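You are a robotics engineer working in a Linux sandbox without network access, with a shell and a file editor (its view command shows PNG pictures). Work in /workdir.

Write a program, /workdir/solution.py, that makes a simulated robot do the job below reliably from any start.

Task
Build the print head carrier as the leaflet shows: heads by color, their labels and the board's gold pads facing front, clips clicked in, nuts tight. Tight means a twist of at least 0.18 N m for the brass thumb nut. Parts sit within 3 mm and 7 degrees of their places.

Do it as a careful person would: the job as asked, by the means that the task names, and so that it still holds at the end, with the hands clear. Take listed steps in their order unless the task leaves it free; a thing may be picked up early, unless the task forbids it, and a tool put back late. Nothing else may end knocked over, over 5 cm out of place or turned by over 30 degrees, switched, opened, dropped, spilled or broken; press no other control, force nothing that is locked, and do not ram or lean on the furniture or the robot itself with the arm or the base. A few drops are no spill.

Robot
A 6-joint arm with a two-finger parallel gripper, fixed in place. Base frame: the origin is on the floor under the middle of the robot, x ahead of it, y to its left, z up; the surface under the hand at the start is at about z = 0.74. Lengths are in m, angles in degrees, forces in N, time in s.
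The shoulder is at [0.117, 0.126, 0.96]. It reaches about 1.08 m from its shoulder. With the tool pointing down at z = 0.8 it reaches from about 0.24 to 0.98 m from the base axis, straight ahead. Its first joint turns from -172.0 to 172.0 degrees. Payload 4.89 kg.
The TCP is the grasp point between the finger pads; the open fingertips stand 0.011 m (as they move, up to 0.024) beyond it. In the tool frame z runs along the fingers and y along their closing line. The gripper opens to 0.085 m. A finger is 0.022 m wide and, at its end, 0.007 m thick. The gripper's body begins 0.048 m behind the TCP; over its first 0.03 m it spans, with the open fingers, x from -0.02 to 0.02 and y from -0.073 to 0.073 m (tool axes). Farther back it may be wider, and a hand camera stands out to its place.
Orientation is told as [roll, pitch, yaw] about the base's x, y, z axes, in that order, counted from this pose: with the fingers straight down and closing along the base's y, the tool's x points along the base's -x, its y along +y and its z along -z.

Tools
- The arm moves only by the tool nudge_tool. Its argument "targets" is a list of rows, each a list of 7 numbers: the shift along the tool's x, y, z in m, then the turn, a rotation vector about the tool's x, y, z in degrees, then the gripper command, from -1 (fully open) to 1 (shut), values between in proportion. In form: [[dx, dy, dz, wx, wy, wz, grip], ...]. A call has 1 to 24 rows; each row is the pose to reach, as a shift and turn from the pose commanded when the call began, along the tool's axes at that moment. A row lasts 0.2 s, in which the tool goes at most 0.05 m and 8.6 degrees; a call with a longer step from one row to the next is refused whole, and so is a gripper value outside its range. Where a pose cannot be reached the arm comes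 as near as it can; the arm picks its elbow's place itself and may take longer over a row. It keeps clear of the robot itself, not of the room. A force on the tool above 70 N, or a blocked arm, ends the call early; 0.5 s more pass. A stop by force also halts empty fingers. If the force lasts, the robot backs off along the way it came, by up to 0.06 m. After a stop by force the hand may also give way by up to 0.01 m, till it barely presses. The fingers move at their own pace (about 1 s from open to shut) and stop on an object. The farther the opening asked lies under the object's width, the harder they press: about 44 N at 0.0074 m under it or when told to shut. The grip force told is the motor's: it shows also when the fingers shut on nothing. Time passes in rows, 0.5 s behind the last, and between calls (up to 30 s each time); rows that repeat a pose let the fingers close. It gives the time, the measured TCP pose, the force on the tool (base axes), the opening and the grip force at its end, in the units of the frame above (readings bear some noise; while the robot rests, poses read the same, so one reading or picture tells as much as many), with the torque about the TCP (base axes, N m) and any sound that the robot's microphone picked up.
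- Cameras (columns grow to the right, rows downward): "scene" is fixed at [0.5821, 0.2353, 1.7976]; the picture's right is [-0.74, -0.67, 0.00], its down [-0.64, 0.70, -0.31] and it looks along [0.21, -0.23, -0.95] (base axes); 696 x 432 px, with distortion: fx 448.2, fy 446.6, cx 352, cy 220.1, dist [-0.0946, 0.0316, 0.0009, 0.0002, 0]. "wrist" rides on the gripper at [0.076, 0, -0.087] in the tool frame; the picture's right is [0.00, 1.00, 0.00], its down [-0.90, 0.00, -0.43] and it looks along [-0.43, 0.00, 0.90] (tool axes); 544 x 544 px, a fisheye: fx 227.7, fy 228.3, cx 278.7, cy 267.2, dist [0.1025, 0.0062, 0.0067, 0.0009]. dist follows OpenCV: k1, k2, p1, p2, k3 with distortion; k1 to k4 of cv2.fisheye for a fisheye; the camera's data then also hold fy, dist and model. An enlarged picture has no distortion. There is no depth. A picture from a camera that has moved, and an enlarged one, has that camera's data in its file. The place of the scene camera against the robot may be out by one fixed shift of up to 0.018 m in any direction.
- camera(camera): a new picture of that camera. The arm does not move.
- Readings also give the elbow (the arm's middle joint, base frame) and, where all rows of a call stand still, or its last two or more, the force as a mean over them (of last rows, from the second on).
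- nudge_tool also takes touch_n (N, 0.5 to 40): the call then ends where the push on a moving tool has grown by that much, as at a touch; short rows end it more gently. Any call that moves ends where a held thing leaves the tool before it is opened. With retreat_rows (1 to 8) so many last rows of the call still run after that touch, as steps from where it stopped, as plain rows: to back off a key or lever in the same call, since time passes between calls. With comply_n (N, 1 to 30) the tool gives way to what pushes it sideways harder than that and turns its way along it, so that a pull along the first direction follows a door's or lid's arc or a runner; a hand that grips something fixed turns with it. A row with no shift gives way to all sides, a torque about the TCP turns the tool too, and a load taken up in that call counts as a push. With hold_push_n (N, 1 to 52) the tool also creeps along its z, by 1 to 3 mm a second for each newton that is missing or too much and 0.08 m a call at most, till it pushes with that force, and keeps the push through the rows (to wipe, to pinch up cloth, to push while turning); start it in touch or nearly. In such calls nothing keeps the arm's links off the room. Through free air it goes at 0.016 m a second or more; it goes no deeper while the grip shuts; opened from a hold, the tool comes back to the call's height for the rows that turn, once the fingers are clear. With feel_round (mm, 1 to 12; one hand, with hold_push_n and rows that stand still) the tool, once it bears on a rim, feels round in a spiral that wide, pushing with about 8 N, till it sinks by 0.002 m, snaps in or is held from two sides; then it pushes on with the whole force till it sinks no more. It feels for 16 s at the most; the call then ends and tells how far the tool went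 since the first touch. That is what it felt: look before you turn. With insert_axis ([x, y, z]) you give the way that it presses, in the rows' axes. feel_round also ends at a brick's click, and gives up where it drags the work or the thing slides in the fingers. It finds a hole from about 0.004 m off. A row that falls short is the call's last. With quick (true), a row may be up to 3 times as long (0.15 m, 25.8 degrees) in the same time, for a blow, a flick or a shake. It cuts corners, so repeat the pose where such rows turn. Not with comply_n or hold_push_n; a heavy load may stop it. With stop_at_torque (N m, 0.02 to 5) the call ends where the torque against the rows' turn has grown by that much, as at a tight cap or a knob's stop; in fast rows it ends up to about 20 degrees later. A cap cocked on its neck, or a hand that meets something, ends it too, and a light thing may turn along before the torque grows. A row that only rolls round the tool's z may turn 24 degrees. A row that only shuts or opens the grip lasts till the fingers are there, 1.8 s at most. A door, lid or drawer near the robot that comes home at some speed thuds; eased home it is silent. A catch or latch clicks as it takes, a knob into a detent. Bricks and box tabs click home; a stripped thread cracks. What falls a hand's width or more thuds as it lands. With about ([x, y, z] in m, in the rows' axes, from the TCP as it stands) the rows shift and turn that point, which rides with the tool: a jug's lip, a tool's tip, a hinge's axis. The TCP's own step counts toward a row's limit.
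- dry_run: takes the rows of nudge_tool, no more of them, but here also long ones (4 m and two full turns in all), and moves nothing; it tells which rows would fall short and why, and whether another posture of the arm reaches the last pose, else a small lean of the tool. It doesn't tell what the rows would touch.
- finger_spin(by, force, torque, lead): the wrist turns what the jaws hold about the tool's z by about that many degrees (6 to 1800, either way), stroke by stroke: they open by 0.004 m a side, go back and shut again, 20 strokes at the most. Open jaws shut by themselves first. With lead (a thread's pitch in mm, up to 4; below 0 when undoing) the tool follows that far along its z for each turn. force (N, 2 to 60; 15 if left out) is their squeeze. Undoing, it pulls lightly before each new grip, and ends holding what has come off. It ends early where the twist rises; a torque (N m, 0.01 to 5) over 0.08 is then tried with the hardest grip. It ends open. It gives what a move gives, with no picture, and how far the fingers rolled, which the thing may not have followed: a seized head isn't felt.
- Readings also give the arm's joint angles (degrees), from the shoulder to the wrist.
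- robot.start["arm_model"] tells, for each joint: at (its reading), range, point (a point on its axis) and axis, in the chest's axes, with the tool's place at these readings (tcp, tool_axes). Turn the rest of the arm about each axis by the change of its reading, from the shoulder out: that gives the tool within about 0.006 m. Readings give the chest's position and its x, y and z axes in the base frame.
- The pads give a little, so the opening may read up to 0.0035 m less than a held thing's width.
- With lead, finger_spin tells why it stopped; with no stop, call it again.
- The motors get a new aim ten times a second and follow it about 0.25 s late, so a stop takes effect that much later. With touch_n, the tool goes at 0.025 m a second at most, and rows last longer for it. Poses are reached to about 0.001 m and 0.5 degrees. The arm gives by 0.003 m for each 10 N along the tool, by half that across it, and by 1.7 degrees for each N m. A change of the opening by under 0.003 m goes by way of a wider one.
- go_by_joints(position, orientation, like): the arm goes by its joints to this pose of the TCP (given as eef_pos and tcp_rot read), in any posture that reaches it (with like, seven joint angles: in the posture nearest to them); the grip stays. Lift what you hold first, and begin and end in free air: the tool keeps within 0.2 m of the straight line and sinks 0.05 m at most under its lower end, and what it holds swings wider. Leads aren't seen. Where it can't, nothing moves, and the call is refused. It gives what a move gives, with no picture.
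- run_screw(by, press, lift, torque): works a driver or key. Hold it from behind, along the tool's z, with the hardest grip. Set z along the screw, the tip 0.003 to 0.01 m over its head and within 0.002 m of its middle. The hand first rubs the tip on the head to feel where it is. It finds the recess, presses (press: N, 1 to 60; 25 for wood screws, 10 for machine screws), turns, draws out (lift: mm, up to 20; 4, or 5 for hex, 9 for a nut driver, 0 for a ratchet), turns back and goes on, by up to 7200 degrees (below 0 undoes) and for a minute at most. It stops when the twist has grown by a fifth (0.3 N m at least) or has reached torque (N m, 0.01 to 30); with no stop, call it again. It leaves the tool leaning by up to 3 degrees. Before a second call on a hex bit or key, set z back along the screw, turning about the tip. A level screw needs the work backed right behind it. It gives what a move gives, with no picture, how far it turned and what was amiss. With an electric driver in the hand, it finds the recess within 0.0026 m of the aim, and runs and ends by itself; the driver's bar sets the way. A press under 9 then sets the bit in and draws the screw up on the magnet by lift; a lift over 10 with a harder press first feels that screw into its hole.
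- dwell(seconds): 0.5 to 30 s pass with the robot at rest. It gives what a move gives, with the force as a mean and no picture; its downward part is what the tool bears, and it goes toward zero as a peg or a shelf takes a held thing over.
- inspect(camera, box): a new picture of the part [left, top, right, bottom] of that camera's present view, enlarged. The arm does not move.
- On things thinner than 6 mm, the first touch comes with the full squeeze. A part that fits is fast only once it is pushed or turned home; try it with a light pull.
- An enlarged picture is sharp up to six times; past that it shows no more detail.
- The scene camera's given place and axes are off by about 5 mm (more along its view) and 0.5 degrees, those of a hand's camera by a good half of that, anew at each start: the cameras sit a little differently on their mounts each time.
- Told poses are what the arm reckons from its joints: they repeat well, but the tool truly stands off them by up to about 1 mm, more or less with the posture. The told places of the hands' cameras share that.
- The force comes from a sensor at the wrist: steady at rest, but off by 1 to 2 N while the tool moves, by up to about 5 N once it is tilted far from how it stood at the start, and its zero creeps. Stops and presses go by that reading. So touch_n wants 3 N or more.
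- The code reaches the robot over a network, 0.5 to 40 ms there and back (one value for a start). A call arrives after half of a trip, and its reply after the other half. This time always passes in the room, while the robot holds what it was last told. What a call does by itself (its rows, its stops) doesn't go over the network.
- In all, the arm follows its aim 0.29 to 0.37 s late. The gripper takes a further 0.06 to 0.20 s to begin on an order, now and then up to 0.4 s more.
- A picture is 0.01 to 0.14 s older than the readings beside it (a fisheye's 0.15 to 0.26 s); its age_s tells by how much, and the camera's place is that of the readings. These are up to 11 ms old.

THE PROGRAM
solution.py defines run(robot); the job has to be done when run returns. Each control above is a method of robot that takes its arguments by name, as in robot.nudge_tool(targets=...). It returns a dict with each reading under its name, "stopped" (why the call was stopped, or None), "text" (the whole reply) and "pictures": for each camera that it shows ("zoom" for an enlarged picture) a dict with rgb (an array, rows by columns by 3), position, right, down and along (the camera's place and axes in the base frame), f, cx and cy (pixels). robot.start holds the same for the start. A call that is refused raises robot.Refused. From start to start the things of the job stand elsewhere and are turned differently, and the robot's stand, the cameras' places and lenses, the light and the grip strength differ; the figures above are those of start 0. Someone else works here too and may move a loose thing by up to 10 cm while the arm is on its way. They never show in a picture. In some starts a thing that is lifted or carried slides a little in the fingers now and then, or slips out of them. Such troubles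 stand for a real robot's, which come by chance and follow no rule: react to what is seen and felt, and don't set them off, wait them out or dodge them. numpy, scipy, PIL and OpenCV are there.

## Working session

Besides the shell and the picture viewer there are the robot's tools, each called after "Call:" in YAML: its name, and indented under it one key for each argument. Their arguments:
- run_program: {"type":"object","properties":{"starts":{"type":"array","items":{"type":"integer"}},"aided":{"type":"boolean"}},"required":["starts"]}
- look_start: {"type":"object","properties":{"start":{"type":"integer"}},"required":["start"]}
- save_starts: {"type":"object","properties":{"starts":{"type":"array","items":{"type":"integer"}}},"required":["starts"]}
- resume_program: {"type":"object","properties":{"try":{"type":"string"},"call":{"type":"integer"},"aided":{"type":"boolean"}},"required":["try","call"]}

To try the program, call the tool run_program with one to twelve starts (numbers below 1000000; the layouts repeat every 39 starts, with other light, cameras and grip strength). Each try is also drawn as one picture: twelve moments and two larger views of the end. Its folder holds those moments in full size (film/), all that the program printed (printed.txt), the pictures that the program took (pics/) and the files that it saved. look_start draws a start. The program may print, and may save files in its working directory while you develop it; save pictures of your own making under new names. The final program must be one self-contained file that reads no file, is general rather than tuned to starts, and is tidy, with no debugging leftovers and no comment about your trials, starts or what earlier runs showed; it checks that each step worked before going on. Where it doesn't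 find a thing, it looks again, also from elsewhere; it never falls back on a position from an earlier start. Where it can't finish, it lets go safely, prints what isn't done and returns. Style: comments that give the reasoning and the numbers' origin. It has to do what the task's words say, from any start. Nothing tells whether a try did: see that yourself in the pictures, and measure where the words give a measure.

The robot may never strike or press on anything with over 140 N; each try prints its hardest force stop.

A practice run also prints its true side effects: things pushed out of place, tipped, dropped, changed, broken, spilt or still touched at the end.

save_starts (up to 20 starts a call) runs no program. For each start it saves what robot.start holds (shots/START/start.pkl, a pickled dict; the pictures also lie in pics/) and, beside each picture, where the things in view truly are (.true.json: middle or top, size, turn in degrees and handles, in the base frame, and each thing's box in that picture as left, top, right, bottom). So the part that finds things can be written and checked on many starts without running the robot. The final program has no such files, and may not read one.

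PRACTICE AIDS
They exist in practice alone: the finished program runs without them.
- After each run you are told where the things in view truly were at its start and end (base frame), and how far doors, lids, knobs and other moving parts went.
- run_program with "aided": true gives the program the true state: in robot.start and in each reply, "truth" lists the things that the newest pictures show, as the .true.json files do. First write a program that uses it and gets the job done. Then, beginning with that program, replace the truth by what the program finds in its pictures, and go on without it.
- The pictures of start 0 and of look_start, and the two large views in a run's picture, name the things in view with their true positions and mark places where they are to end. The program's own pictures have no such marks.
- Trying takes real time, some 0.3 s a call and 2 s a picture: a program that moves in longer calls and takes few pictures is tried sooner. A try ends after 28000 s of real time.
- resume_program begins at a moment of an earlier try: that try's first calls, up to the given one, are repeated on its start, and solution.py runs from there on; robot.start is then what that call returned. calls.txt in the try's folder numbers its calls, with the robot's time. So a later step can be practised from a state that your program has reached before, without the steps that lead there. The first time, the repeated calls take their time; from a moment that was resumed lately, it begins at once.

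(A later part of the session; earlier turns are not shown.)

```bash
cd /workdir && cat src/50_spot.py
```

```text
# ---------------------------------------------------------------------------
# Finding things on the bench
# ---------------------------------------------------------------------------

# Colours in terms of View.tints: the hue (the angle of the first two tints) and its spread, the
# range of saturation (their length), and the range of brightness. They were read off pictures
# under many lamps. Black and brass have a second row for where they mirror the lamp.
COLOURS = [
    ("red", -2, 18, 0.25, 9, -9, 9), ("orange", 42, 14, 0.33, 9, -9, 9),
    ("wood", 49, 14, 0.13, 0.9, -9, 0), ("bronze", 53, 14, 0.13, 0.9, -9, 9),
    ("brass", 76, 18, 0.15, 1.1, -9, 9), ("brass", 110, 35, 0.05, 0.45, 0.15, 9),
    ("yellow", 86, 14, 0.3, 9, -9, 9), ("felt", 102, 36, 0.04, 0.6, -9, 9),
    ("green", 149, 28, 0.2, 9, -9, 9), ("teal", 187, 12, 0.25, 9, -9, 9),
    ("cyan", 211, 16, 0.28, 9, -9, 9), ("white", 240, 28, 0.055, 0.33, -0.6, 9),
    ("purple", 286, 16, 0.28, 9, -9, 9), ("magenta", 326, 17, 0.35, 9, -9, 9),
    ("black", 0, 999, 0.001, 0.4, -9, -0.8), ("black", 250, 28, 0.07, 0.4, -9, 0)]


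def likeness(view, *colours):
    """How well each pixel has one of the colours, from 0 to 1."""
    a, b, light = cv2.split(view.tints)
    saturation, hue = cv2.cartToPolar(a, b, angleInDegrees=True)
    maps = []
    for _, middle, spread, least, most, darkest, brightest in (c for c in COLOURS if c[0] in colours):
        off = (hue - middle + 180) % 360 - 180
        # Light from the bench tints shadows tan: in the dark, such hues need more saturation.
        excess = saturation - least + (0.2 * np.minimum(light, 0) if 30 < middle < 120 else 0)
        within = np.minimum.reduce([2 * excess / least, 3 * (1 - saturation / most),
                                    2 * (light - darkest), 2 * (brightest - light)])
        maps.append(np.exp(-0.5 * (off / spread) ** 4) * np.clip(within + 0.5, 0, 1))
    return np.max(maps, axis=0)


def level(values):
    """A shift along the bench and a turn about its normal."""
    return twist([values[0], values[1], 0, 0, 0, values[2]])


class Part:
    """A part as it was seen: `spot` is its place and yaw on the bench."""

    def __init__(self, kind, rest, spot, merit=1.0):
        self.kind, self.rest, self.spot, self.merit = kind, rest, spot, merit

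    @staticmethod
    def lying(kind, frame, merit):
        """A part in any pose; its spot is then as little tilted as its rests allow."""
        ways = [(frame @ same @ inv(rest.frame), rest) for rest in kind.rests for same in kind.symmetries]
        spot, rest = max(ways, key=lambda way: way[0][2, 2])
        return Part(kind, rest, spot, merit)

    @property
    def frame(self):
        return self.spot @ self.rest.frame

    @property
    def middle(self):
        return moved(self.frame, self.kind.shape.middle)

    @property
    def raised(self):
        """Whether it lies on or against something, rather than on the bare bench."""
        return self.spot[2, 3] > TABLE + 2.5 or self.spot[2, 2] < np.cos(np.radians(4))

    @property
    def solid(self):
        return self.rest.shape.at(self.frame)

    def outline(self, view, colour, yaws, reach):
        """Moves, by up to `reach` mm and one of the yaws, to where it covers most of its colour."""
        scale, pixel = view.scale(self.middle), view.project(self.middle)
        shrink = min(1.0, 45 / (scale * norm(self.rest.shape.size)))  # a coarse match will do
        half, slack = int(scale * norm(self.rest.shape.size) * 0.75), int(scale * reach)
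        corner = np.round(pixel) - half
        grid = np.float32([[shrink, 0, shrink * (slack - corner[0])],
                           [0, shrink, shrink * (slack - corner[1])]])
        window = cv2.warpAffine(cv2.GaussianBlur(colour, (0, 0), 0.4 / shrink) - 0.35, grid,
                                (int(2 * shrink * (half + slack)) + 1,) * 2)
        best = (-np.inf,)
        for yaw in yaws:
            mask = view.cover(self.rest.shape, self.spot @ turn(Z, yaw) @ self.rest.frame, corner,
                              (2 * half, 2 * half))
            mask = cv2.resize(np.float32(mask), None, None, shrink, shrink, cv2.INTER_AREA)
            _, score, _, at = cv2.minMaxLoc(cv2.matchTemplate(window, mask, cv2.TM_CCORR))
            best = max(best, (score, yaw, at))
        found = view.on_plane(pixel + np.array(best[2]) / shrink - slack, self.middle[2])
        self.spot = shift(found - self.middle) @ self.spot @ turn(Z, best[1])

    def settled(self, view, colour):
        """The part fitted to the edges, and rated by them and by the colour inside and around."""
        inverse, grain = inv(view.camera), max(1.0, 2 / view.scale(self.middle))
        shape, spot = self.rest.shape, self.spot
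        values, support = fit(shape, [view], lambda v, _: inverse @ spot @ level(v) @ self.rest.frame,
                              [3, 3, 10], grain * np.array([2.5, 2, 1.5, 1, 0.7, 0.5]), [view.hand])
        part = Part(self.kind, self.rest, spot @ level(values))
        inside, width = view.cover(shape, part.frame), 2 * int(3 * view.scale(self.middle)) + 1
        around = cv2.dilate(inside, np.ones((width, width), np.uint8)) - inside
        shown = view.inside(view.project(moved(part.frame, shape.points)), 0).mean()
        contrast = max(0.0, cv2.mean(colour, inside)[0] - cv2.mean(colour, around)[0])
        part.merit = shown * support * contrast ** 0.5 * (0.9 if self.rest.tipped else 1)
        return part

    def fitted(self, view, colour):
        """As settled(), with a second start in case shadow or glare has misled the colour."""
        part, length = self.settled(view, colour), max(self.rest.shape.size)
        # A small part's outline says little of its yaw.
        unsure = length < 40 and part.merit < 0.75 and (self.kind is not NUT or self.rest.tipped == 1)
        yaws = range(0, self.rest.period, 15) if unsure else (0,)
        slides = [view.slide(part.rest.shape, part.spot @ turn(Z, yaw) @ part.rest.frame, 4 + length / 10)
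                  for yaw in yaws]
        (aside, _), yaw = max(zip(slides, yaws), key=lambda slide: slide[0][1])
        if norm(aside) < 1 and not yaw:
            return part
        other = Part(self.kind, self.rest, shift(aside) @ part.spot @ turn(Z, yaw))
        return max(part, other.settled(view, colour), key=lambda p: p.merit)

    def marked(self, view):
        """Up to 0.6 if the marks that face the camera show, down to -0.4 if not; 0 if none face it."""
        if not self.kind.marks:
            return 0.0
        ends = view.project(moved(self.frame, self.kind.marks.seen_from(moved(inv(self.frame), view.eye))[0]))
        ends = ends[view.inside(ends).all(1)]
        return view.edges(ends, 1.5)[2].mean() - 0.4 if len(ends) else 0.0

    def oriented(self, view, rests):
        """The likeliest of the ways to fill this part's outline, and its lead over the next."""
        kind, options = self.kind, []
        colour, extent = likeness(view, *self.rest.colours), abs(self.rest.frame[:3, :3] @ kind.shape.size)
        body = corners(kind.hold).mean(0)  # whichever way up, it is on the same line of sight
        pixel = view.project(moved(self.frame, body))
        for rest, yaw in itertools.product(rests, (0, 90, 180, 270)):
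            spot = self.spot @ turn(Z, yaw)
            place = moved(spot @ rest.frame, body)
            part = Part(kind, rest, shift(view.on_plane(pixel, place[2]) - place) @ spot)
            if (abs(abs((turn(Z, yaw) @ rest.frame)[:3, :3] @ kind.shape.size) - extent).max() < 2.5
                    and not any(kind.alike(part.frame, other.frame) for other in options)):
                options.append(part.settled(view, colour))
        scores = [part.merit + part.marked(view) - 0.05 * part.rest.tipped for part in options]
        dbg("oriented", [(p.rest.tipped, p.merit, p.marked(view)) for p in options])  #DBG
        return options[np.argmax(scores)], max(scores) - max(sorted(scores)[:-1], default=-1)


def spot_parts(view, kind, rests, allowed):
    """The places in a view, among the allowed pixels, that may hold a part of this kind."""
    found, colours = [], {rest.colours: likeness(view, *rest.colours) for rest in rests}
    blur = np.median(kind.shape.size) / 4.5 * view.table_scale  # so that smaller specks don't stand out
    heat = cv2.GaussianBlur(colours[rests[0].colours] * allowed, (0, 0), blur)
    for _ in range(5):
        _, warmth, _, pixel = cv2.minMaxLoc(heat)
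        if warmth < 0.25:
            break
        tries = []
        for rest in rests:
            colour, length = colours[rest.colours], max(rest.shape.size)
            height, step = moved(rest.frame, rest.shape.middle)[2], 400 / max(length, 40)
            part = Part(kind, rest, on_table(*view.on_plane(np.array(pixel), TABLE + height)[:2], 0))
            part.outline(view, colour * allowed, np.arange(0, rest.period, 2 * step), length / 2)
            part.outline(view, colour * allowed, np.arange(-1.5, 1.6, 0.5) * step, 5)
            tries.append(part.fitted(view, colour))
            if tries[-1].merit > 0.85:
                break
        found.append(max(tries, key=lambda p: p.merit))
        heat *= cv2.dilate(view.cover(found[-1].rest.shape, found[-1].frame), np.ones((9, 9), np.uint8)) == 0
        cv2.circle(heat, pixel, int(2 * blur), 0, -1)
    return found


def plain(view):
    """How free of edges each pixel is, from 0 to 1; most of a picture shows only grain."""
    slope = norm(np.dstack(np.gradient(cv2.GaussianBlur(view.tone.mean(2), (0, 0), 1.2))))
    return cv2.erode(np.clip(2 - slope / (2.5 * np.median(slope)), 0, 1), np.ones((3, 3)))


def covering_poses(kind, views, colours, near, taken, random):
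    """Poses near a point that cover most of a colour in all views, climbed to from random ones.

    taken(points) tells which points lie inside of something else.
    """
    shape, (points, areas) = kind.shape, kind.shape.skin
    turns, places = Rotation.random(300, random), random.normal(near, 3, (300, 3))
    for step in np.geomspace(1, 0.05, 60):
        new = Rotation.from_rotvec(random.normal(0, 0.35 * step, places.shape)) * turns
        places = np.r_[places, places + new.apply(random.normal(0, step * (3 + shape.size / 7), places.shape))]
        turns = Rotation.concatenate([turns, new])
        axes = turns.as_matrix().transpose(0, 2, 1)
        spots, faces = points @ axes + places[:, None], areas @ axes
        sunk = (taken(spots) * norm(areas)).sum(1)
        scores = sum((np.maximum((faces * unit(view.eye - places)[:, None]).sum(2), 0)
                      * (view.sample(colour, spots) - 0.35)).sum(1) - sunk / 2
                     for view, colour in zip(views, colours)).reshape(2, -1)
        order = np.argsort(-scores.max(0))[:max(30, int(0.95 * scores.shape[1]))]
        order += scores.argmax(0)[order] * scores.shape[1]  # of each pair, the better one goes on
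        turns, places = turns[order], places[order]
    poses = []
    for frame in map(pose, turns.as_matrix(), places):
        if not any(kind.alike(frame, other) for other in poses):
            poses.append(frame)
    return poses


def spot_fallen(views, kind, around, known, hints):
    """A part that lies any way, also on other things, from views of its place from all round.

    Unless one of the hints (doubtful sightings) bears out, the views vote for where its colour
    is, and poses there are fitted to the edges.
    """
    shape, random = kind.shape, np.random.default_rng(0)
    # The carrier's deck is as dark as the black parts, but it is full of edges.
    colours = [likeness(view, kind.colour) * view.open * (plain(view) if kind.colour == "black" else 1)
               for view in views]
    blockers = [Solid.join([view.hand, known.seen_in(view.camera)]) for view in views]

    def blurred(mm):
        return [cv2.GaussianBlur(c, (0, 0), mm * view.table_scale) for view, c in zip(views, colours)]

    def settled(guess):
        values, support = fit(shape, views,
                              lambda v, k: inv(views[k].camera) @ guess @ twist(v) @ shift(-shape.middle),
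                              [3] * 3 + [10] * 3, [3, 2.5, 2, 1.5, 1, 0.7, 0.5], blockers)
        frame = guess @ twist(values) @ shift(-shape.middle)
        solid, points = shape.at(frame), moved(frame, shape.points)
        shown = np.sort([view.inside(view.project(points)).mean() for view in views])[-3:].mean()
        possible = min(solid.gap(known), solid.lowest() - TABLE) > -3
        # Of two poses that look alike, the more upright one is likelier.
        return possible * shown * (support + 0.03 * frame[2, 2]), guess @ twist(values)

    def best_of(guesses):  # jolted and fitted anew some times, in case it has settled on wrong edges
        best = max(map(settled, guesses), key=itemgetter(0))
        for jolt in random.normal(0, [*shape.size / 12, 8, 4, 4], (20, 6)):
            best = max(best, settled(best[1] @ twist(jolt)), key=itemgetter(0))
        return best

    def taken(points):
        return map_coordinates(filled, np.moveaxis(points - grid[0], -1, 0) / 4, order=0, mode="nearest")

    cells = np.mgrid[-150:151:4, -150:151:4, -2:120:4]
    grid = cells.reshape(3, -1).T + [*around[:2], TABLE]
    filled = np.float32(known.holds(grid) | (grid[:, 2] < TABLE)).reshape(cells.shape[1:])
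    votes = [view.sample(colour, grid) for view, colour in zip(views, blurred(np.median(shape.size) / 4.5))]
    votes = np.sort(votes, axis=0)[1:].mean(0) * ~known.holds(grid, 2)  # it may be hidden in one view
    found = [best_of(part.frame @ shift(shape.middle) for part in hints) if hints else (0.0, np.eye(4))]
    while len(found) < 4 and votes.max() > 0.25 and found[-1][0] < 0.7:
        peak = grid[votes.argmax()]
        votes *= norm(grid - peak) > max(shape.size) / 2 + 10
        found.append(best_of(covering_poses(kind, views, blurred(0.7), peak, taken, random)[:8]))
        dbg("fallen", peak, found[-1][0], found[-1][1][:3, 3], found[-1][1][2, 2])  #DBG
    merit, frame = max(found, key=itemgetter(0))
    flips = [np.eye(4)] + [turn(axis, 180) for axis in (X, Y, Z) if kind is BOARD]  # told apart by its pads
    return max((Part.lying(kind, frame @ flip @ shift(-shape.middle), merit) for flip in flips),
               key=lambda part: sum(part.marked(view) for view in views))


def spot_held(view, mount, load, standing):
    """How a part sits in the fingers: its pose in the tool frame, and the support for it.

    One picture says little about depth. While the part still stands on the bench its height is
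    known, so the picture gives its place along the pads. A later change is a slide downward.
    """
    camera, down = inv(mount), -view.tool[2, :3]
    pads = shift(0, 0, fingertip(view.opening) - 6) @ turn(Y, np.degrees(np.arctan2(down[0], down[2])))
    blockers = [Solid.of(hand_boxes(view.opening)[:2 if load.thin else 11], camera)]

    def place(v, _):
        return camera @ pads @ twist(v) @ inv(pads) @ load.held

    # Each trial: how far it may go along the pads, downward and in pitch; its start; its doubt.
    if standing:
        trials = [((2, 0.3, 0.3), x, 0, abs(x) / 200) for x in (0, -2, 2, -4, 4)]
    else:
        trials = ([((0.25, 0.25, 0.2), 0, 0, 0)]
                  + [((0.25, 4, 1.5), 0, z, 0.04 + z / 300) for z in (0, 3, 6, 9, 13)]
                  + [((3, 3, 1.5), x, z, 0.12 if max(load.shape.size) > 60 else 0.3)
                     for x in (0, -3, 3) for z in (0, 4)])
    results = []
    for (along, downward, pitch), x, z, doubt in trials:
        values, support = fit(load.shape, [view], place, [along, 0.35, downward, 0.3, pitch, 0.4],
                              [2, 1.5, 1, 0.7, 0.5], blockers, start=np.array([x, 0, z, 0, 0, 0]))
        results.append((support - doubt - max(0, abs(values[0]) - 2 * along) / 5, support, values))
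    _, support, values = max(results, key=lambda result: result[0])
    dbg("in hand", "A" if standing else "B", values, support)  #DBG
    return mount @ place(values, 0), support


def spot_carrier(view):
    """The carrier's pose, from a cyan and a magenta patch side by side and then from its edges."""
    patches = []
    for colour in ("cyan", "magenta"):
        _, _, stats, middles = cv2.connectedComponentsWithStats(np.uint8(likeness(view, colour) > 0.4))
        patches.append(view.on_plane(middles[1:][stats[1:, 4] > 12], TABLE + PATCH_Z))
    best, least = None, 0.6
    for cyan, magenta in itertools.product(*patches):
        x, y, _ = magenta - cyan
        if abs(np.hypot(x, y) - 24) > 5:
            continue
        for off in (0, -4, 4):  # two patches give the yaw to some degrees only
            guess = (on_table(*(cyan + magenta)[:2] / 2, np.degrees(np.arctan2(y, x)) + off)
                     @ shift(0, -PATCH_Y, 0))
            values, support = fit(ROUGH_CARRIER, [view],
                                  lambda v, _: inv(view.camera) @ guess @ level(v) @ shift(0, 0, v[3]),
                                  [5, 5, 4, 3], [8, 6, 4, 3, 2, 1.5], inner=1)
            if support > least:
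                best, least = guess @ level(values), support
    return best


def calibrate(views, carrier):
    """The carrier's pose and the camera's error on its mount, from views at different yaws.

    As the hand turns, the mount's error turns with it while the carrier stays; that tells the
    two apart. Each view may also be off by the arm's own error, some tenths of a mm.
    """
    def place(v, k):
        return inv(views[k].told @ twist(v[3:9])) @ shift(v[9 + 3 * k:12 + 3 * k]) @ carrier @ level(v)

    spread, blockers = [9, 9, 3] + [4] * 3 + [0.25] * 3 + [0.3] * 3 * len(views), [v.hand for v in views]
    values = np.r_[np.zeros(9), np.ravel([v.slide(ROUGH_CARRIER, carrier, 14)[0] for v in views])]
    for _ in range(3):  # a view that settled on wrong edges starts anew from what the others say
        values, _ = fit(ROUGH_CARRIER, views, place, spread, [3, 3, 2, 1.5, 1], blockers, 1, values)
        values[9:] = 0
    values, support = fit(CARRIER, views, place, spread, [1, 0.7, 0.6, 0.5], blockers, 1, values)
    dbg("calibrate", values[:9], support, values[9:].reshape(-1, 3).T)  #DBG
    return carrier @ level(values), twist(values[3:9]), support


def spot_leaflet(views, carrier):
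    """The middle and yaw of the leaflet's foot: the longest straight border of white behind the carrier."""
    points = []
    for view in views:
        white = np.argwhere(likeness(view, "white")[::3, ::3] > 0.5)[:, ::-1] * 3.0
        points.append(moved(inv(carrier), view.on_plane(white, TABLE)))
    points = np.concatenate(points)
    points = points[(points[:, 1] > 88) & (points[:, 1] < 420) & (abs(points[:, 0]) < 500)]
    best, least = None, 200
    for yaw in range(-40, 41):
        x, y, _ = moved(turn(Z, -yaw), points).T
        before = np.cumsum(np.histogram(y, np.arange(0, 450, 2))[0])
        jump = before[16:] - 2 * before[8:-8] + before[:-16]
        if jump.max() > least:
            least, foot = jump.max(), 2 * jump.argmax() + 18
            along = np.sort(x[(y > foot) & (y < foot + 60)])
            counts = np.searchsorted(along, along + LEAFLET_WIDTH) - np.arange(len(along))
            along = along[counts.argmax():][:counts.max()]
            best = carrier @ turn(Z, yaw) @ shift((along[0] + along[-1]) / 2, foot, 0)
    return best
```

```bash
cd /workdir && cat src/20_things.py; cat dev/x.py; cat dev/short.sh dev/build.sh; ls runs | tail -20
```

```text
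# ---------------------------------------------------------------------------
# The carrier and its parts, as measured in close-up pictures.
# Carrier frame: x to the right seen from the front, y to the back, z up from the bench.
# Part frame: the origin is the middle of the underside; the axes are the carrier's once fitted.
# ---------------------------------------------------------------------------

DECK, RIM, BAY_RIM, BLOCK_TOP, STUD_TIP, POST_TOP, PIN_TIP = 24, 32.6, 57.8, 44, 57, 88, 97
PLAY = 0.35  # between a part and each wall of its pocket
PATCHES = {"black": -36, "cyan": -12, "magenta": 12, "yellow": 36}  # x of each head's bay
PATCH_Y, PATCH_Z = -59.6, 44.1  # the colour patches on the bays' front wall


def centred(x, y, low, high, at=(0, 0)):
    return at[0] - x / 2, at[0] + x / 2, at[1] - y / 2, at[1] + y / 2, low, high


def rectangle(box):
    """The corners, in turn, of a box that is flat along one axis."""
    points = np.unique(corners(box), axis=0)
    return points[[0, 1, 3, 2]]


class Rest:
    """A way for a part to rest: its pose on the bench at yaw 0, how it looks, and the box to hold."""

    def __init__(self, frame, shape, colours, hold):
        self.frame, self.shape, self.colours, self.hold = frame, shape, colours, hold
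        self.tipped = round(1 - frame[2, 2])  # 0 upright, 1 lying, 2 upside down
        self.period = 360 if self.tipped == 1 else 180  # the yaw after which its outline repeats


class Kind:
    """What is known about one kind of part.

    hold: the box that the pads squeeze.
    tips: how high the fingertips stay over its underside when it is fitted, and on the bench.
    turns: the turns about z after which it looks and fits the same.
    marks: the edges of what tells its sides apart.
    flips: the turns about x after which it looks the same.
    """

    def __init__(self, name, colour, shape, hold, tips, turns=(0, 180), marks=None, flips=(0,)):
        self.name, self.colour, self.shape, self.hold = name, colour, shape.done(), hold
        self.tips, self.turns, self.marks = tips, turns, marks and marks.block(*hold).done()
        self.symmetries = [shift(shape.middle) @ turn(Z, yaw) @ turn(X, flip) @ shift(-shape.middle)
                           for yaw in turns for flip in flips]
        self.rests = [Rest(np.eye(4), shape, (colour,), hold)]  # upright first, then as it may land
        for tip in (turn(X, 90), turn(X, -90), turn(Y, 90), turn(Y, -90), turn(X, 180)):
            *base, height = abs(moved(tip, shape.size))
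            known = any((rest.frame @ same)[2, :3] @ tip[2, :3] > 0.99
                        for rest in self.rests for same in self.symmetries)
            if height < 3.5 * min(base) and not known:
                self.rests.append(self.tipped_by(tip))

    def tipped_by(self, tip, hold=None):
        """The rest in which the part, turned like this, just touches the bench."""
        frame = tip @ shift(-self.shape.middle)
        return Rest(shift(0, 0, -self.shape.at(frame).lowest()) @ frame, self.shape, (self.colour,), hold or self.hold)

    def righter(self, rest):
        """The rests that are a quarter turn nearer to upright."""
        return [ON_END] if rest is UPTURNED else [other for other in self.rests if other.tipped == rest.tipped - 1]

    def alike(self, a, b):
        """Whether two poses face the same way, as far as this kind's symmetry goes."""
        return any(apart(a @ same, b)[1] < 20 for same in self.symmetries)


def bored_block(name, colour, length, radius):
    """A bearing or the felt: 20 by 20, with the rod's bore above its middle."""
    body = centred(length, 20, 0, 20)
    shape, marks = Shape(3).box(*body, radius=radius), Shape()
    for edges, s in itertools.product((shape, marks), (1, -1)):
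        edges.circle(np.array([s * length / 2, 0, 13.5]), s * X, 4.35)
    return Kind(name, colour, shape, body, (10.5, 3), marks=marks)


def pronged_clip(name, colour, x, y, shoulder, top, prong):
    """A block with two prongs on top; their inner edges tell its top from its underside."""
    shape, marks = Shape(3).box(*centred(x, y, 0, shoulder), radius=0.8), Shape()
    for s in (1, -1):
        shape.box(*centred(x, prong, shoulder, top, (0, s * (y - prong) / 2)), radius=0.8, foot=False)
        marks.line(*((t * x / 2, s * (y / 2 - prong), top) for t in (1, -1)), Z, -s * Y, 0.8)
    return Kind(name, colour, shape, centred(x, y, 0, top), (10.5, 3), marks=marks)


def holed(shape, pitch, radius, top):
    for x in {pitch / 2, -pitch / 2}:
        shape.circle(np.array([x, 0, top]), Z, radius).circle(x * X, -Z, radius)
    return shape


def nut_faces(shape):
    """A plain bore on top; underneath, the bore's chamfer and the hub, of which only the side shows."""
    for angle, z in itertools.product(range(0, 360, 20), (0, 6)):
        side, along = turn(Z, angle)[:3, :2].T
        shape.line(*(7.9 * side + s * along + z * Z for s in (-2, 2)), side)
    return shape.circle(16 * Z, Z, 3.25).circle(0 * Z, -Z, 4.3)


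def patches(*boxes):
    """The borders of flat patches, each on the side of a part that it faces."""
    shape = Shape()
    for box in boxes:
        points = rectangle(box)
        shape.ring(points, (np.ptp(points, axis=0) == 0) * np.sign(points[0]))
    return shape


def print_head(colour):
    body = centred(20, 44, 0, 64)
    label, contacts = centred(16, 0, 34, 61, (0, -22.2)), centred(14, 0, 12, 38, (0, 22.1))
    # Its fingertips stay above the board, which stands right behind the heads.
    return Kind(colour + " print head", colour, Shape(5).box(*body, radius=0.8), body, (48, 30), (0,),
                patches(label, contacts))


BEARING = bored_block("rod bearing", "bronze", 18, 0.9)
FELT = bored_block("oil felt", "felt", 14, 1.2)
COVER = Kind("bearing cover", "white",
             holed(Shape(6).box(*centred(132, 28, 0, 6), radius=0.5)
                   .box(*centred(56, 16, 6, 18), radius=1, foot=False), 108, 3.5, 6),
             centred(56, 16, 6, 18), (7.5, 7.5))
# On its side it leans on its grip, by atan(6 / 12) past a right angle. Toppled, it is held by its plate.
COVER.rests[1:] = [COVER.tipped_by(turn(X, angle), COVER.shape.boxes[0]) for angle in (116.6, 180)]
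# A knurled drum on a hub; three crossed boxes stand in for the room that it takes up.
NUT = Kind("brass thumb nut", "brass",
           nut_faces(Shape(3).drum(12.8, 5.8, 16).block(*centred(24, 9, 6, 16)).block(*centred(9, 24, 6, 16))
                     .block(*centred(18, 18, 6, 16)).block(*centred(11, 11, 0, 6))),
           centred(25.6, 25.6, 6, 16), (7, 3), tuple(range(0, 360, 30)), nut_faces(Shape()))
ANCHOR = Kind("belt anchor", "orange", Shape(3).box(*centred(32, 12, 0, 21)), centred(32, 12, 0, 21), (10.5, 3),
              marks=patches(*(centred(1.6, 8, 21.8, 21.8, (3.2 * k, 0)) for k in range(-3, 4))))  # ribs
CLAMP = pronged_clip("cable clamp", "teal", 14, 30, 18, 24, 4)
FORK = pronged_clip("encoder fork", "purple", 16, 22, 17, 27, 8)
SENSOR = Kind("line sensor", "red",
              Shape(3).box(*centred(14, 14, 0, 24), radius=0.8).block(*centred(6, 6, 24, 27.5)),
              centred(14, 14, 0, 24), (10.5, 3), (0, 90, 180, 270), Shape().circle(24 * Z, Z, 5))  # its lens
BOARD = Kind("contact board", "green", Shape(5).box(*centred(96, 2, 0, 46), radius=0.3),
             centred(96, 2, 0, 46), (33, 30), (0,),
             patches(*(centred(4, 0, z - 2.5, z + 2.5, (x + dx, -1.2))  # pads in front, chips behind
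                       for x in PATCHES.values() for dx in (-3.5, 3.5) for z in (25, 33)),
                     *(centred(14, 0, 31, 41, (x, 2.5)) for x in (-22, 22))))
HEADS = [print_head(colour) for colour in PATCHES]
LATCH = Kind("latch bar", "black", holed(Shape(6).box(*centred(132, 18, 0, 15), radius=0.6), 116, 3.6, 15),
             centred(132, 18, 0, 15), (3, 3), flips=(0, 180))
# Upside down it looks no different, but it won't click. It is turned over by standing it on end.
UPTURNED, ON_END = LATCH.tipped_by(turn(X, 180)), LATCH.tipped_by(turn(Y, 90))
# The board's wooden stand, in the frame of the board that stands in it.
STAND = Shape.of([centred(70, 44, -6, 0)] + [centred(70, 12, 0, 12, (0, y)) for y in (-7.5, 7.5)])
IN_STAND = Rest(shift(0, 0, 6), Shape(5).box(*BOARD.hold, radius=0.3).box(*STAND.boxes[0], radius=1)
                .box(*centred(70, 27, 0, 12), radius=1, foot=False).done(), ("green", "wood"), BOARD.hold)


class Seat:
    """Where a part belongs, how far over that it first meets its guide, and whether it clicks."""

    def __init__(self, kind, x, y, z=DECK, mouth=RIM, clicks=False, bias=0.0):
        self.kind, self.frame, self.entry, self.clicks = kind, shift(x, y, z), mouth - z, clicks
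        self.bias = bias


# In the leaflet's order.
SEATS = ([Seat(BEARING, -28, 24), Seat(FELT, 0, 24), Seat(BEARING, 28, 24),
          Seat(COVER, 0, 24, BLOCK_TOP, STUD_TIP)]
         + [Seat(NUT, x, 24, BLOCK_TOP + 6, STUD_TIP) for x in (-54, 54)]
         + [Seat(ANCHOR, 0, 64, clicks=True), Seat(CLAMP, 86, -14, clicks=True),
            Seat(SENSOR, -86, -52, clicks=True), Seat(FORK, -86, -8, clicks=True),
            Seat(BOARD, 0, -7, mouth=56)]
         + [Seat(kind, PATCHES[kind.colour], -34, mouth=BAY_RIM, clicks=True, bias=-0.7) for kind in HEADS]
         + [Seat(LATCH, 0, -34, POST_TOP, PIN_TIP, clicks=True)])


def carrier_shape(fine):
    """The carrier. Its rims have edges only 1.5 mm apart, so a first, rough fit leaves them out."""
    shape = Shape(7).box(*centred(229.4, 167.4, 0, 6), radius=1)
    for box in ((-100, 100, -64, 6), (-66, 66, 6, 42), (-22, 22, 42, 76)):
        shape.ring(rectangle((*box, DECK, DECK)), Z).block(*box, DECK - 4, DECK)
    shape.ring(rectangle((-40, 40, -81, -69, 6, 6)), Z)  # the label
    for x in PATCHES.values():
        shape.ring(rectangle(centred(18, 0, PATCH_Z - 8.2, PATCH_Z + 8.2, (x, PATCH_Y))), -Y)
    for s in (1, -1):
        shape.box(*centred(10, 14, DECK, POST_TOP, (58 * s, -34)), radius=0.8, foot=False)
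        shape.box(*centred(14, 20, DECK, BLOCK_TOP, (54 * s, 24)), radius=0.8, foot=False)
        shape.block(*centred(6, 6, POST_TOP, PIN_TIP, (58 * s, -34)))
        shape.block(*centred(6, 6, BLOCK_TOP, STUD_TIP, (54 * s, 24)))
        shape.block(*centred(10, 3, DECK, 44, (68 * s, -34)))  # the post's rib
        shape.block(*centred(9, 10.2, DECK, 56, (47 * s, -7)))  # the board's guide
    shape.block(-51, 51, -59.3, -56.4, DECK, BAY_RIM).block(-49, 49, -11.6, -9, DECK, RIM - 1)
    for x in range(-48, 49, 24):
        shape.block(*centred(3.3, 44.7, DECK, BAY_RIM - 1, (x, -34)))
    for seat in SEATS:
        if seat.entry == RIM - DECK:
            (x, y), at = seat.kind.shape.size[:2] + 2 * PLAY, seat.frame[:2, 3]
            for s in (1, -1):  # walls 3 mm thick, chamfered by 1.4 mm inside
                shape.block(*centred(3, y + 6, DECK, RIM - 0.5, at + [s * (x + 3) / 2, 0]))
                shape.block(*centred(x + 6, 3, DECK, RIM - 0.5, at + [0, s * (y + 3) / 2]))
            for grown, z in ((6, RIM), (2.8, RIM), (0, RIM - 1.4)) if fine else ():
                shape.ring(rectangle(centred(x + grown, y + grown, z, z, at)), Z)
    return shape.done()


ROUGH_CARRIER, CARRIER = carrier_shape(False), carrier_shape(True)


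# The leaflet leans back by 35 degrees or more; it is given 30, and 15 mm to spare at each side.
LEAFLET_WIDTH = 432
LEAFLET = Shape().block(-231, 231, -3, 30, -10, 310).block(-231, 231, 20, 140, 0, 100).done()
LEAFLET_LEAN = turn(X, -30)
# The carrier is screwed to the middle of the bench, which has a wall along its right edge.
BENCH = (-610, 610, -400, 420)
WALL = (BENCH[1] - 10, 900, -900, 900, -100, 1200)


# experiment: let go of each part once (where: 'bench' = on the way, 'seat' = above its seat), to practise the recovery
_rng = np.random.default_rng(int(time.time()*1000) % 100000)
_insert, _dropped = Job.insert, set()
def _ins(self, seat, goal, offsets):
    where = DROP(seat)
    if seat not in _dropped and where:
        _dropped.add(seat); load = self.load
        high = self.plan.way_up(goal @ inv(load.held), load.hanging, seat.entry + 4)[1]
        if where == 'bench': high = self.plan.backdrop(high, load)
        if where == 'free':
            f = self.plan.free_frames(BOARD.rests[1], self.hand.aim[:3, 3], self.bench.obstacles())[0]
            high = shift(*(f[:2, 3] - self.hand.aim[:2, 3]), 0) @ self.hand.aim
        self.travel(self.plan.within_reach(shift(*_rng.uniform(-15, 15, 2), 0) @ high))
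        if TUMBLE:
            for _ in range(50):
                axis = X if seat.kind in (BOARD, LATCH, COVER) or _rng.random() < .5 else Y
                t = shift(0, 0, -30) @ self.hand.aim @ turn(Z, _rng.uniform(-60, 60)) @ turn(axis, _rng.choice([-1, 1]) * (25 if seat.kind is BOARD else 62 if seat.kind in (LATCH, COVER) else 55))
                if self.plan.way_room([self.hand.aim, t], load.width + 30, self.bench.obstacles(), load) > 5: break
            else: t = self.hand.aim
            back = self.hand.aim; self.hand.go(t)
        self.hand.set_grip(load.width + 25)
        if TUMBLE: self.hand.go(back)
        self.hand.set_grip(0)
        self.check_hold()
    return _insert(self, seat, goal, offsets)
Job.insert = _ins
_fit0 = Job.fit
Job.fit = lambda self, seat: _fit0(self, seat) if ONLY is None or SEATS.index(seat) in ONLY else None
ONLY = None
print = lambda *a: 0
_survey0 = Job.survey
def _survey(self, *a):
    first = not self.bench.parts and not self.bench.fitted and not hasattr(self, "layout")
    _survey0(self, *a)
    if first:
        mine = np.array([p.frame[:2, 3] for p in self.bench.parts if p.kind in (BOARD, COVER, LATCH)])
        self.layout = min(LAYOUTS, key=lambda s: sum(norm(mine - q).min() for q in LAYOUTS[s]))
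        dbg("layout", self.layout); globals().update(CONFIG.get(self.layout, dict(DROP=lambda seat: None)))
        if FLIP: self.top, self.bench.upset = -Z, True
FLIP = False
Job.survey = _survey
LAYOUTS = {0: [[907, 350], [929, 220], [976, -196]], 1: [[635, 314], [833, 337], [882, -49]], 2: [[589, 345], [853, 283], [634, 124]], 3: [[642, 231], [839, 229], [953, -16]], 4: [[613, 237], [909, 304], [1023, -238]], 5: [[537, -27], [821, 288], [593, -372]], 6: [[749, 290], [905, 287], [712, -370]], 7: [[681, 421], [821, 408], [722, -54]], 8: [[852, 330], [955, 426], [630, -16]], 9: [[609, 176], [839, 344], [609, -46]], 10: [[783, 536], [848, 306], [868, -371]], 11: [[575, 161], [714, 354], [859, -380]], 12: [[808, 287], [954, 234], [885, -350]], 13: [[744, 364], [836, 359], [968, -94]], 14: [[951, 288], [807, 399], [731, -224]], 15: [[1022, 63], [1020, 321], [885, -385]], 16: [[719, 441], [1004, 263], [1013, 82]], 17: [[879, 390], [756, 411], [889, 65]], 18: [[648, 463], [955, 246], [583, 111]], 19: [[659, 211], [725, 321], [715, -289]]}
LIMIT = 2200
PINCH = False
_restage0 = Planner.restage
Planner.restage = lambda self, part, *a: None if PINCH and part.raised else _restage0(self, part, *a)
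def C(only, where, tumble=False, skip=(), **kw): return dict(ONLY=only, TUMBLE=tumble, DROP=lambda seat: None if SEATS.index(seat) in skip else where, **kw)
CONFIG = {0: C([0, 1, 2], 'seat', PINCH=True), 1: C([0, 1, 2], 'seat'), 2: C([3, 4, 5], 'seat', skip=[3], PINCH=True), 3: C([3, 4, 5], 'seat', skip=[3]),
  4: C([3, 6, 7, 8, 9], 'seat', skip=[3], PINCH=True), 5: C([3, 6, 7, 8, 9], 'seat', skip=[3]), 6: C([3, 10, 11, 12, 13], 'seat', skip=[3, 10], PINCH=True),
  7: C([3, 10, 13, 14, 15], 'seat', skip=[3, 10]), 8: C([0, 2, 3, 10], 'seat', skip=[0, 2], PINCH=True), 9: C([3, 4, 7, 9], 'seat', skip=[3]), 10: C([0, 1, 2, 6], 'seat'), 11: C([3, 5, 7, 9], 'seat', skip=[3])}
#!/bin/bash
# short.sh run-glob : the recovery story of runs
for d in /workdir/runs/$1; do echo "--- $d"; grep -E "=====|STOP|REACH|LOST|drag|pry|SETBACK|look round|restage|examine|missing|blocker|CRASH|Error|touch on|travel stopped|margin|felt bench" $d/dbg.txt | sed -E 's/stopped in row.*//; s/ +/ /g' | cut -c1-110 | awk '/=====/{if(n>3)printf "%s",b; b=""; n=0} {b=b $0 "\n"; n++} END{if(n>3)printf "%s",b}' | head -${2:-60}; tail -n1 $d/dbg.txt | cut -c1-100; done
#!/bin/bash
# build.sh dev | final
cd /workdir
if [ "$1" = final ]; then cat src/*.py | grep -v '#DBG' > solution.py; else cat src/*.py dev/hooks.py $2 > solution.py; fi
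python3 -m py_compile solution.py && wc -l solution.py
033_start159
033_start160
033_start161
033_start162
033_start163
033_start164
033_start165
033_start166
034_start195
034_start196
034_start197
034_start198
034_start199
034_start200
034_start201
034_start202
034_start203
034_start204
034_start205
034_start206
```

```bash
cd /workdir && dev/short.sh '034_start195' 50; dev/short.sh '034_start197' 70; dev/short.sh '034_start205' 70; grep -h "pry" runs/034*/dbg.txt | cut -c1-120 | head -20; cat dev/hooks.py
```

```text
--- /workdir/runs/034_start195
 138 ===== rod bearing 45.50
 153 examine rod bearing [[0.93 0 [ 0.68 0.34 0. -0.43 0. ]]]
 180 LOST rod bearing [872.9 -4.82 892.96] 
 182 SETBACK the rod bearing slipped out of the fingers
 322 look round rod bearing 0.94 False 0 1.00 [ -0.01 0.29 -0.63 -178.8 0. ]
 360 examine rod bearing [[0.70 0 [ 1.11 0.01 0. -179.17 0. ]]]
 515 SETBACK the rod bearing didn't go in
 550 examine rod bearing [[0.81 0 [ 0.44 -0.36 0. 0.93 0. ]]]
 701 SETBACK the rod bearing didn't go in
 741 examine rod bearing [[0.92 0 [ 0.29 0.53 0. 179.8 0. ]]]
 756 LOST rod bearing [680.44 -18.36 790.88] 
 756 STOP 236 
 757 SETBACK the rod bearing slipped out of the fingers
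 932 look round rod bearing 0.41 True 1 1.00 [ 0.55 -0.37 18.9 120.46 0. ]
1081 survey missing [rod bearing rod bearing]
1193 look round rod bearing 0.82 False 0 1.00 [ -0.48 0.44 -0.33 179.89 0. ]
1218 examine rod bearing [[0.74 0 [ 0.14 -0.47 0. 179.34 0. ]]]
1364 SETBACK the rod bearing didn't go in
1398 examine rod bearing [[0.93 0 [ 0.4 0.18 0. -0.86 0. ]]]
1541 SETBACK the rod bearing didn't go in
1575 examine rod bearing [[0.93 0 [ 0.26 0.32 0. 179.39 0. ]]]
1720 SETBACK the rod bearing didn't go in
1747 examine rod bearing [[0.89 0 [ 0.76 0.22 0. -0.53 0. ]]]
1887 SETBACK the rod bearing didn't go in
1910 examine rod bearing [[0.89 0 [ 0.51 0.88 0. 179.4 0. ]]]
1924 STOP 622 
1925 LOST rod bearing [679.13 -18.54 891.47] 
1927 SETBACK the rod bearing slipped out of the fingers
2002 look round rod bearing 0.45 True 1 0.95 [ 1.69 -1.77 19.85 101.21 90. ]
2121 survey missing [rod bearing rod bearing]
2192 look round rod bearing 0.90 False 1 1.00 [ 0.29 0.5 -0.86 -179.02 90. ]
2202 examine rod bearing [[0.85 0 [ 0.81 0.02 0. 0.73 90. ]]]
2202 restage 12.22 32.00 [679.56 15.71 740. ] 1 0 [-0.57 -0. -0.82]
2202 CRASH Traceback (most recent call last):
 if time.time() - _T0 > LIMIT: raise RuntimeError("dev time limit")
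RuntimeError: dev time limit

--- /workdir/runs/034_start197
 209 ===== brass thumb nut 109.60
 217 examine brass thumb nut [[0.83 0 [ -0.67 -0.27 0. 104.51 0. ]]]
 247 LOST brass thumb nut [831.85 126.56 889.32] 
 249 SETBACK the brass thumb nut slipped out of the fingers
 498 look round brass thumb nut 0.24 True 1 0.89 [ 11.88 -149.45 23.78 -31.9 90. ]
 795 survey missing []
 996 look round brass thumb nut 0.85 False 0 1.00 [-0.41 -0.32 -0.39 18.68 0. ]
1022 examine brass thumb nut [[0.75 0 [ -0.34 0.05 0. -153.16 0. ]]]
1229 margin 0.00 the twist at the wrist rose to the torque asked for
1233 ===== brass thumb nut 562.70
1266 examine brass thumb nut []
1339 examine brass thumb nut []
1496 look round brass thumb nut 0.82 False 1 1.00 [ 0.05 0.2 0.08 -0.79 90. ]
1511 examine brass thumb nut [[0.66 1 [-0.7 0.43 -1. 2.46 90. ]]]
1511 restage 12.63 39.60 [769.25 429.73 740. ] 1 0 [-0.57 -0. -0.82]
1555 examine brass thumb nut [[0.90 0 [ -0.63 0.06 0. -133.31 0. ]]]
1582 LOST brass thumb nut [830.19 3.86 888.61] 
1584 SETBACK the brass thumb nut slipped out of the fingers
1698 look round brass thumb nut 0.40 True 2 0.95 [ -7.55 -17.96 12.25 13.58 0. ]
1813 look round brass thumb nut 0.14 True 0 0.89 [ 36.16 225.46 -50.25 -166.78 0. ]
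1938 survey missing []
1963 examine brass thumb nut [[0.81 2 [ -0.23 0.27 0. 99.32 180. ]]]
1967 restage 2.27 39.60 [ 628.07 -235.02 756. ] 2 2 [-0. 0. -1.]
2016 examine brass thumb nut [[0.72 2 [ 0.11 -0.38 0. -73.36 180. ]]]
2026 restage 2.27 39.60 [ 628.07 -235.02 756. ] 2 2 [-0. -0. -1.]
2078 examine brass thumb nut [[0.73 2 [ 0.5 0.92 0. 13.64 180. ]]]
2082 restage 2.27 39.60 [ 628.07 -235.02 756. ] 2 2 [-0. 0. -1.]
2134 examine brass thumb nut [[0.79 0 [ -2.3 -1.21 0. -66.64 180. ]]]
2142 restage 2.27 39.60 [ 628.07 -235.02 756. ] 2 2 [-0. -0. -1.]
2185 examine brass thumb nut [[0.80 2 [ -0.26 0.19 0. 24.57 180. ]]]
2189 restage 2.27 39.60 [ 628.07 -235.02 756. ] 2 2 [-0. -0. -1.]
2201 CRASH Traceback (most recent call last):
 if time.time() - _T0 > LIMIT: raise RuntimeError("dev time limit")
RuntimeError: dev time limit

--- /workdir/runs/034_start205
 123 ===== rod bearing 43.40
 148 examine rod bearing [[0.81 0 [ 0.28 0.61 0. -179.57 0. ]]]
 166 LOST rod bearing [821.84 140.95 892.24] 
 168 SETBACK the rod bearing slipped out of the fingers
 265 look round rod bearing 0.80 True 0 1.00 [ 0.02 0.41 1.02 -0.42 0. ]
 277 restage 11.09 27.00 [629.16 129.99 740. ] 0 0 [ 0.15 0.03 -0.99]
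 301 travel stopped 
 302 LOST rod bearing [683.21 144.42 900.16] thud
 304 SETBACK the rod bearing slipped out of the fingers
 481 examine rod bearing [[0.82 0 [ 0.38 0.47 0. -1.09 90. ]]]
 503 restage 1.23 34.00 [604.51 -80.06 750. ] 1 1 [ 0. -0. -1.]
 556 examine rod bearing [[0.91 0 [-0.07 0.19 0. -0.2 90. ]]]
 583 examine rod bearing [[0.91 0 [-0.2 -0.04 0. 0.18 90. ]]]
 586 restage 12.22 32.00 [559.45 -45.13 740. ] 1 0 [-0.57 -0. -0.82]
 638 examine rod bearing [[0.76 0 [ -0.07 0.23 0. 179.18 0. ]]]
 682 ===== oil felt 342.30
 699 examine oil felt [[0.94 0 [ -0.37 1.01 0. -179.04 0. ]]]
 722 LOST oil felt [829.79 129.18 892.45] 
 725 SETBACK the oil felt slipped out of the fingers
 934 look round oil felt 0.83 True 1 0.95 [ 0.56 0.65 2.21 26.92 90. ]
 945 restage 4.55 34.00 [629.15 139.99 747. ] 1 1 [ 0.26 -0.17 -0.95]
 963 SETBACK the fingers missed the oil felt
 977 examine oil felt []
1025 examine oil felt []
1140 look round oil felt 0.80 True 0 0.85 [ 0.58 0.07 0.67 177.86 29. ]
1143 restage 6.70 34.00 [629.16 129.99 740. ] 0 0 [ 0.19 0.1 -0.98]
1191 examine oil felt [[0.83 0 [-0.21 0.27 0. 0.05 0. ]]]
1233 ===== rod bearing 611.20
1255 examine rod bearing [[0.75 0 [-0.4 0.33 0. 0.57 0. ]]]
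1283 LOST rod bearing [828.4 83.65 893.22] thud
1285 SETBACK the rod bearing slipped out of the fingers
1409 look round rod bearing 0.70 True 1 0.81 [ 0.25 -0.45 0.59 179.2 81. ]
1426 restage 10.26 34.00 [639.16 130. 749. ] 1 1 [-0.03 0.56 -0.83]
1479 examine rod bearing []
1522 examine rod bearing [[0.63 1 [ 0.13 0.45 0. 118.2 90. ]]]
1523 restage 9.86 34.00 [629.16 129.99 740. ] 1 0 [-0.57 -0. -0.82]
1572 examine rod bearing [[0.66 0 [-0.32 -0.12 0. 0.03 0. ]]]
1614 ===== belt anchor 857.10
1640 examine belt anchor [[0.74 0 [ 0.49 0.58 -0.5 -179.74 0. ]]]
1666 LOST belt anchor [874.92 102.62 891.22] 
1669 SETBACK the belt anchor slipped out of the fingers
1760 look round belt anchor 0.68 True 1 0.98 [ 0.12 -0.22 0.77 0.38 90. ]
1853 look round belt anchor 0.64 True 1 1.00 [ 0.17 0.18 0.91 1.15 90. ]
1856 restage 1.82 35.00 [639.66 130. 746. ] 1 1 [-0.07 0.06 -1. ]
1913 examine belt anchor [[0.66 1 [ 0.08 0.44 0. -0.21 90. ]]]
1928 examine belt anchor [[0.74 1 [ 0.44 0.35 0. -0.1 90. ]]]
1945 examine belt anchor [[0.78 1 [ 0.27 -0.1 0. -0.01 90. ]]]
1959 examine belt anchor [[0.60 1 [ 0.19 0.38 0. -0.22 90. ]]]
1962 restage 1.82 35.00 [639.66 130. 746. ] 1 1 [ 0. 0. -1.]
2004 examine belt anchor []
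2026 examine belt anchor []
2095 look round belt anchor 0.70 True 1 0.95 [ -1.3 -2.47 2.63 -179.7 90. ]
2097 restage 3.03 35.00 [639.66 130. 746. ] 1 1 [ 0.04 0.32 -0.95]
2116 SETBACK the fingers missed the belt anchor
2125 examine belt anchor [[0.72 1 [ -0.2 0.51 0. -179.71 90. ]]]
2139 examine belt anchor [[0.69 1 [ 0.4 0.25 0. -179.92 90. ]]]
2153 examine belt anchor []
2185 examine belt anchor []
2202 CRASH Traceback (most recent call last):
 part = self.examine(seat.kind)
 File "solution.py", line 1775, in examine
 if time.time() - _T0 > LIMIT: raise RuntimeError("dev time limit")
RuntimeError: dev time limit

 495 pry [33.86 47.86 [ 0.12 -0.02 -0.99]] False
1528 pry [44.65 58.65 [ 0. -0.01 -1. ]] False
 405 pry [28.66 35.66 [ 0.28 -0.03 -0.96]] False
 806 pry [45.88 59.88 [ 0.4 -0.03 -0.92]] False
 530 pry None [-15. 0. 0.]
 843 pry None None
1372 pry [13.23 20.23 [ 0.73 0.1 -0.67]] False


import pickle, time, re
np.set_printoptions(precision=2, suppress=True, linewidth=250, legacy="1.25")
_LOG, _OUT, _T0 = [], open("dbg.txt", "w"), time.time()
def _fmt(a):
    if isinstance(a, (float, np.floating)): return f"{a:.2f}"
    if isinstance(a, (list, tuple)): return "[" + " ".join(_fmt(x) for x in a) + "]"
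    return re.sub(r" +", " ", str(a))
def dbg(*a):
    _OUT.write(f"{time.time()-_T0:4.0f} " + " ".join(_fmt(x) for x in a) + "\n"); _OUT.flush()
def keep(tag, v, **kw):
    _LOG.append(tag); dbg("  pic", len(_LOG) - 1, tag) if tag not in ("cal", "survey") else 0
    with open("views.pkl", "ab") as f:
        pickle.dump(dict(tag=tag, png=cv2.imencode(".png", v.rgb)[1], f=v.focal, c=v.centre, told=v.told, camera=v.camera, tool=v.tool, opening=v.opening, **kw), f)
def said(r):
    return {k: v for k, v in r.items() if k not in ("t", "eef_pos", "tcp_rot", "contact_force", "torque", "opening", "grasp_force", "joint angles", "elbow", "chest position", "chest axes", "stopped", "text", "pictures", "truth", "arm_model") and v}
_TRUTH = [[]]
def against_truth(job, p):
    c = [t for t in _TRUTH[0] if t["name"] == p.kind.name]
    if not c: return ""
    t = min(c, key=lambda t: norm(1000 * np.array(t["centre"]) - p.middle))
    return np.r_[p.middle - 1000 * np.array(t["centre"]), (heading(p.frame) - t["yaw"] + 180) % 360 - 180, t["tilt"]]
class _Spy:
    def __init__(s, robot): s.r, s.start, s.Refused, s.n = robot, robot.start, robot.Refused, 0
    def __getattr__(s, name):
        def call(**kw):
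            if time.time() - _T0 > LIMIT: raise RuntimeError("dev time limit")
            r = getattr(s.r, name)(**kw); s.n += 1
            if r.get("stopped") and "70" in r["text"] and "as much as was asked" not in r["stopped"]: dbg("STOP", s.n, r["stopped"], r.get("eef_pos"), r.get("contact_force"))
            if "out of reach" in r.get("text", "") and name == "nudge_tool": dbg("REACH", s.n, r["text"][:300], r["joint angles"])
            if r.get("truth") and r.get("pictures"): _TRUTH[0] = r["truth"]
            return r
        return call
_run = run
def run(robot):
    import traceback
    try: _run(_Spy(robot))
    except Exception: dbg("CRASH", traceback.format_exc())
VERB = False
LIMIT = 1500
```

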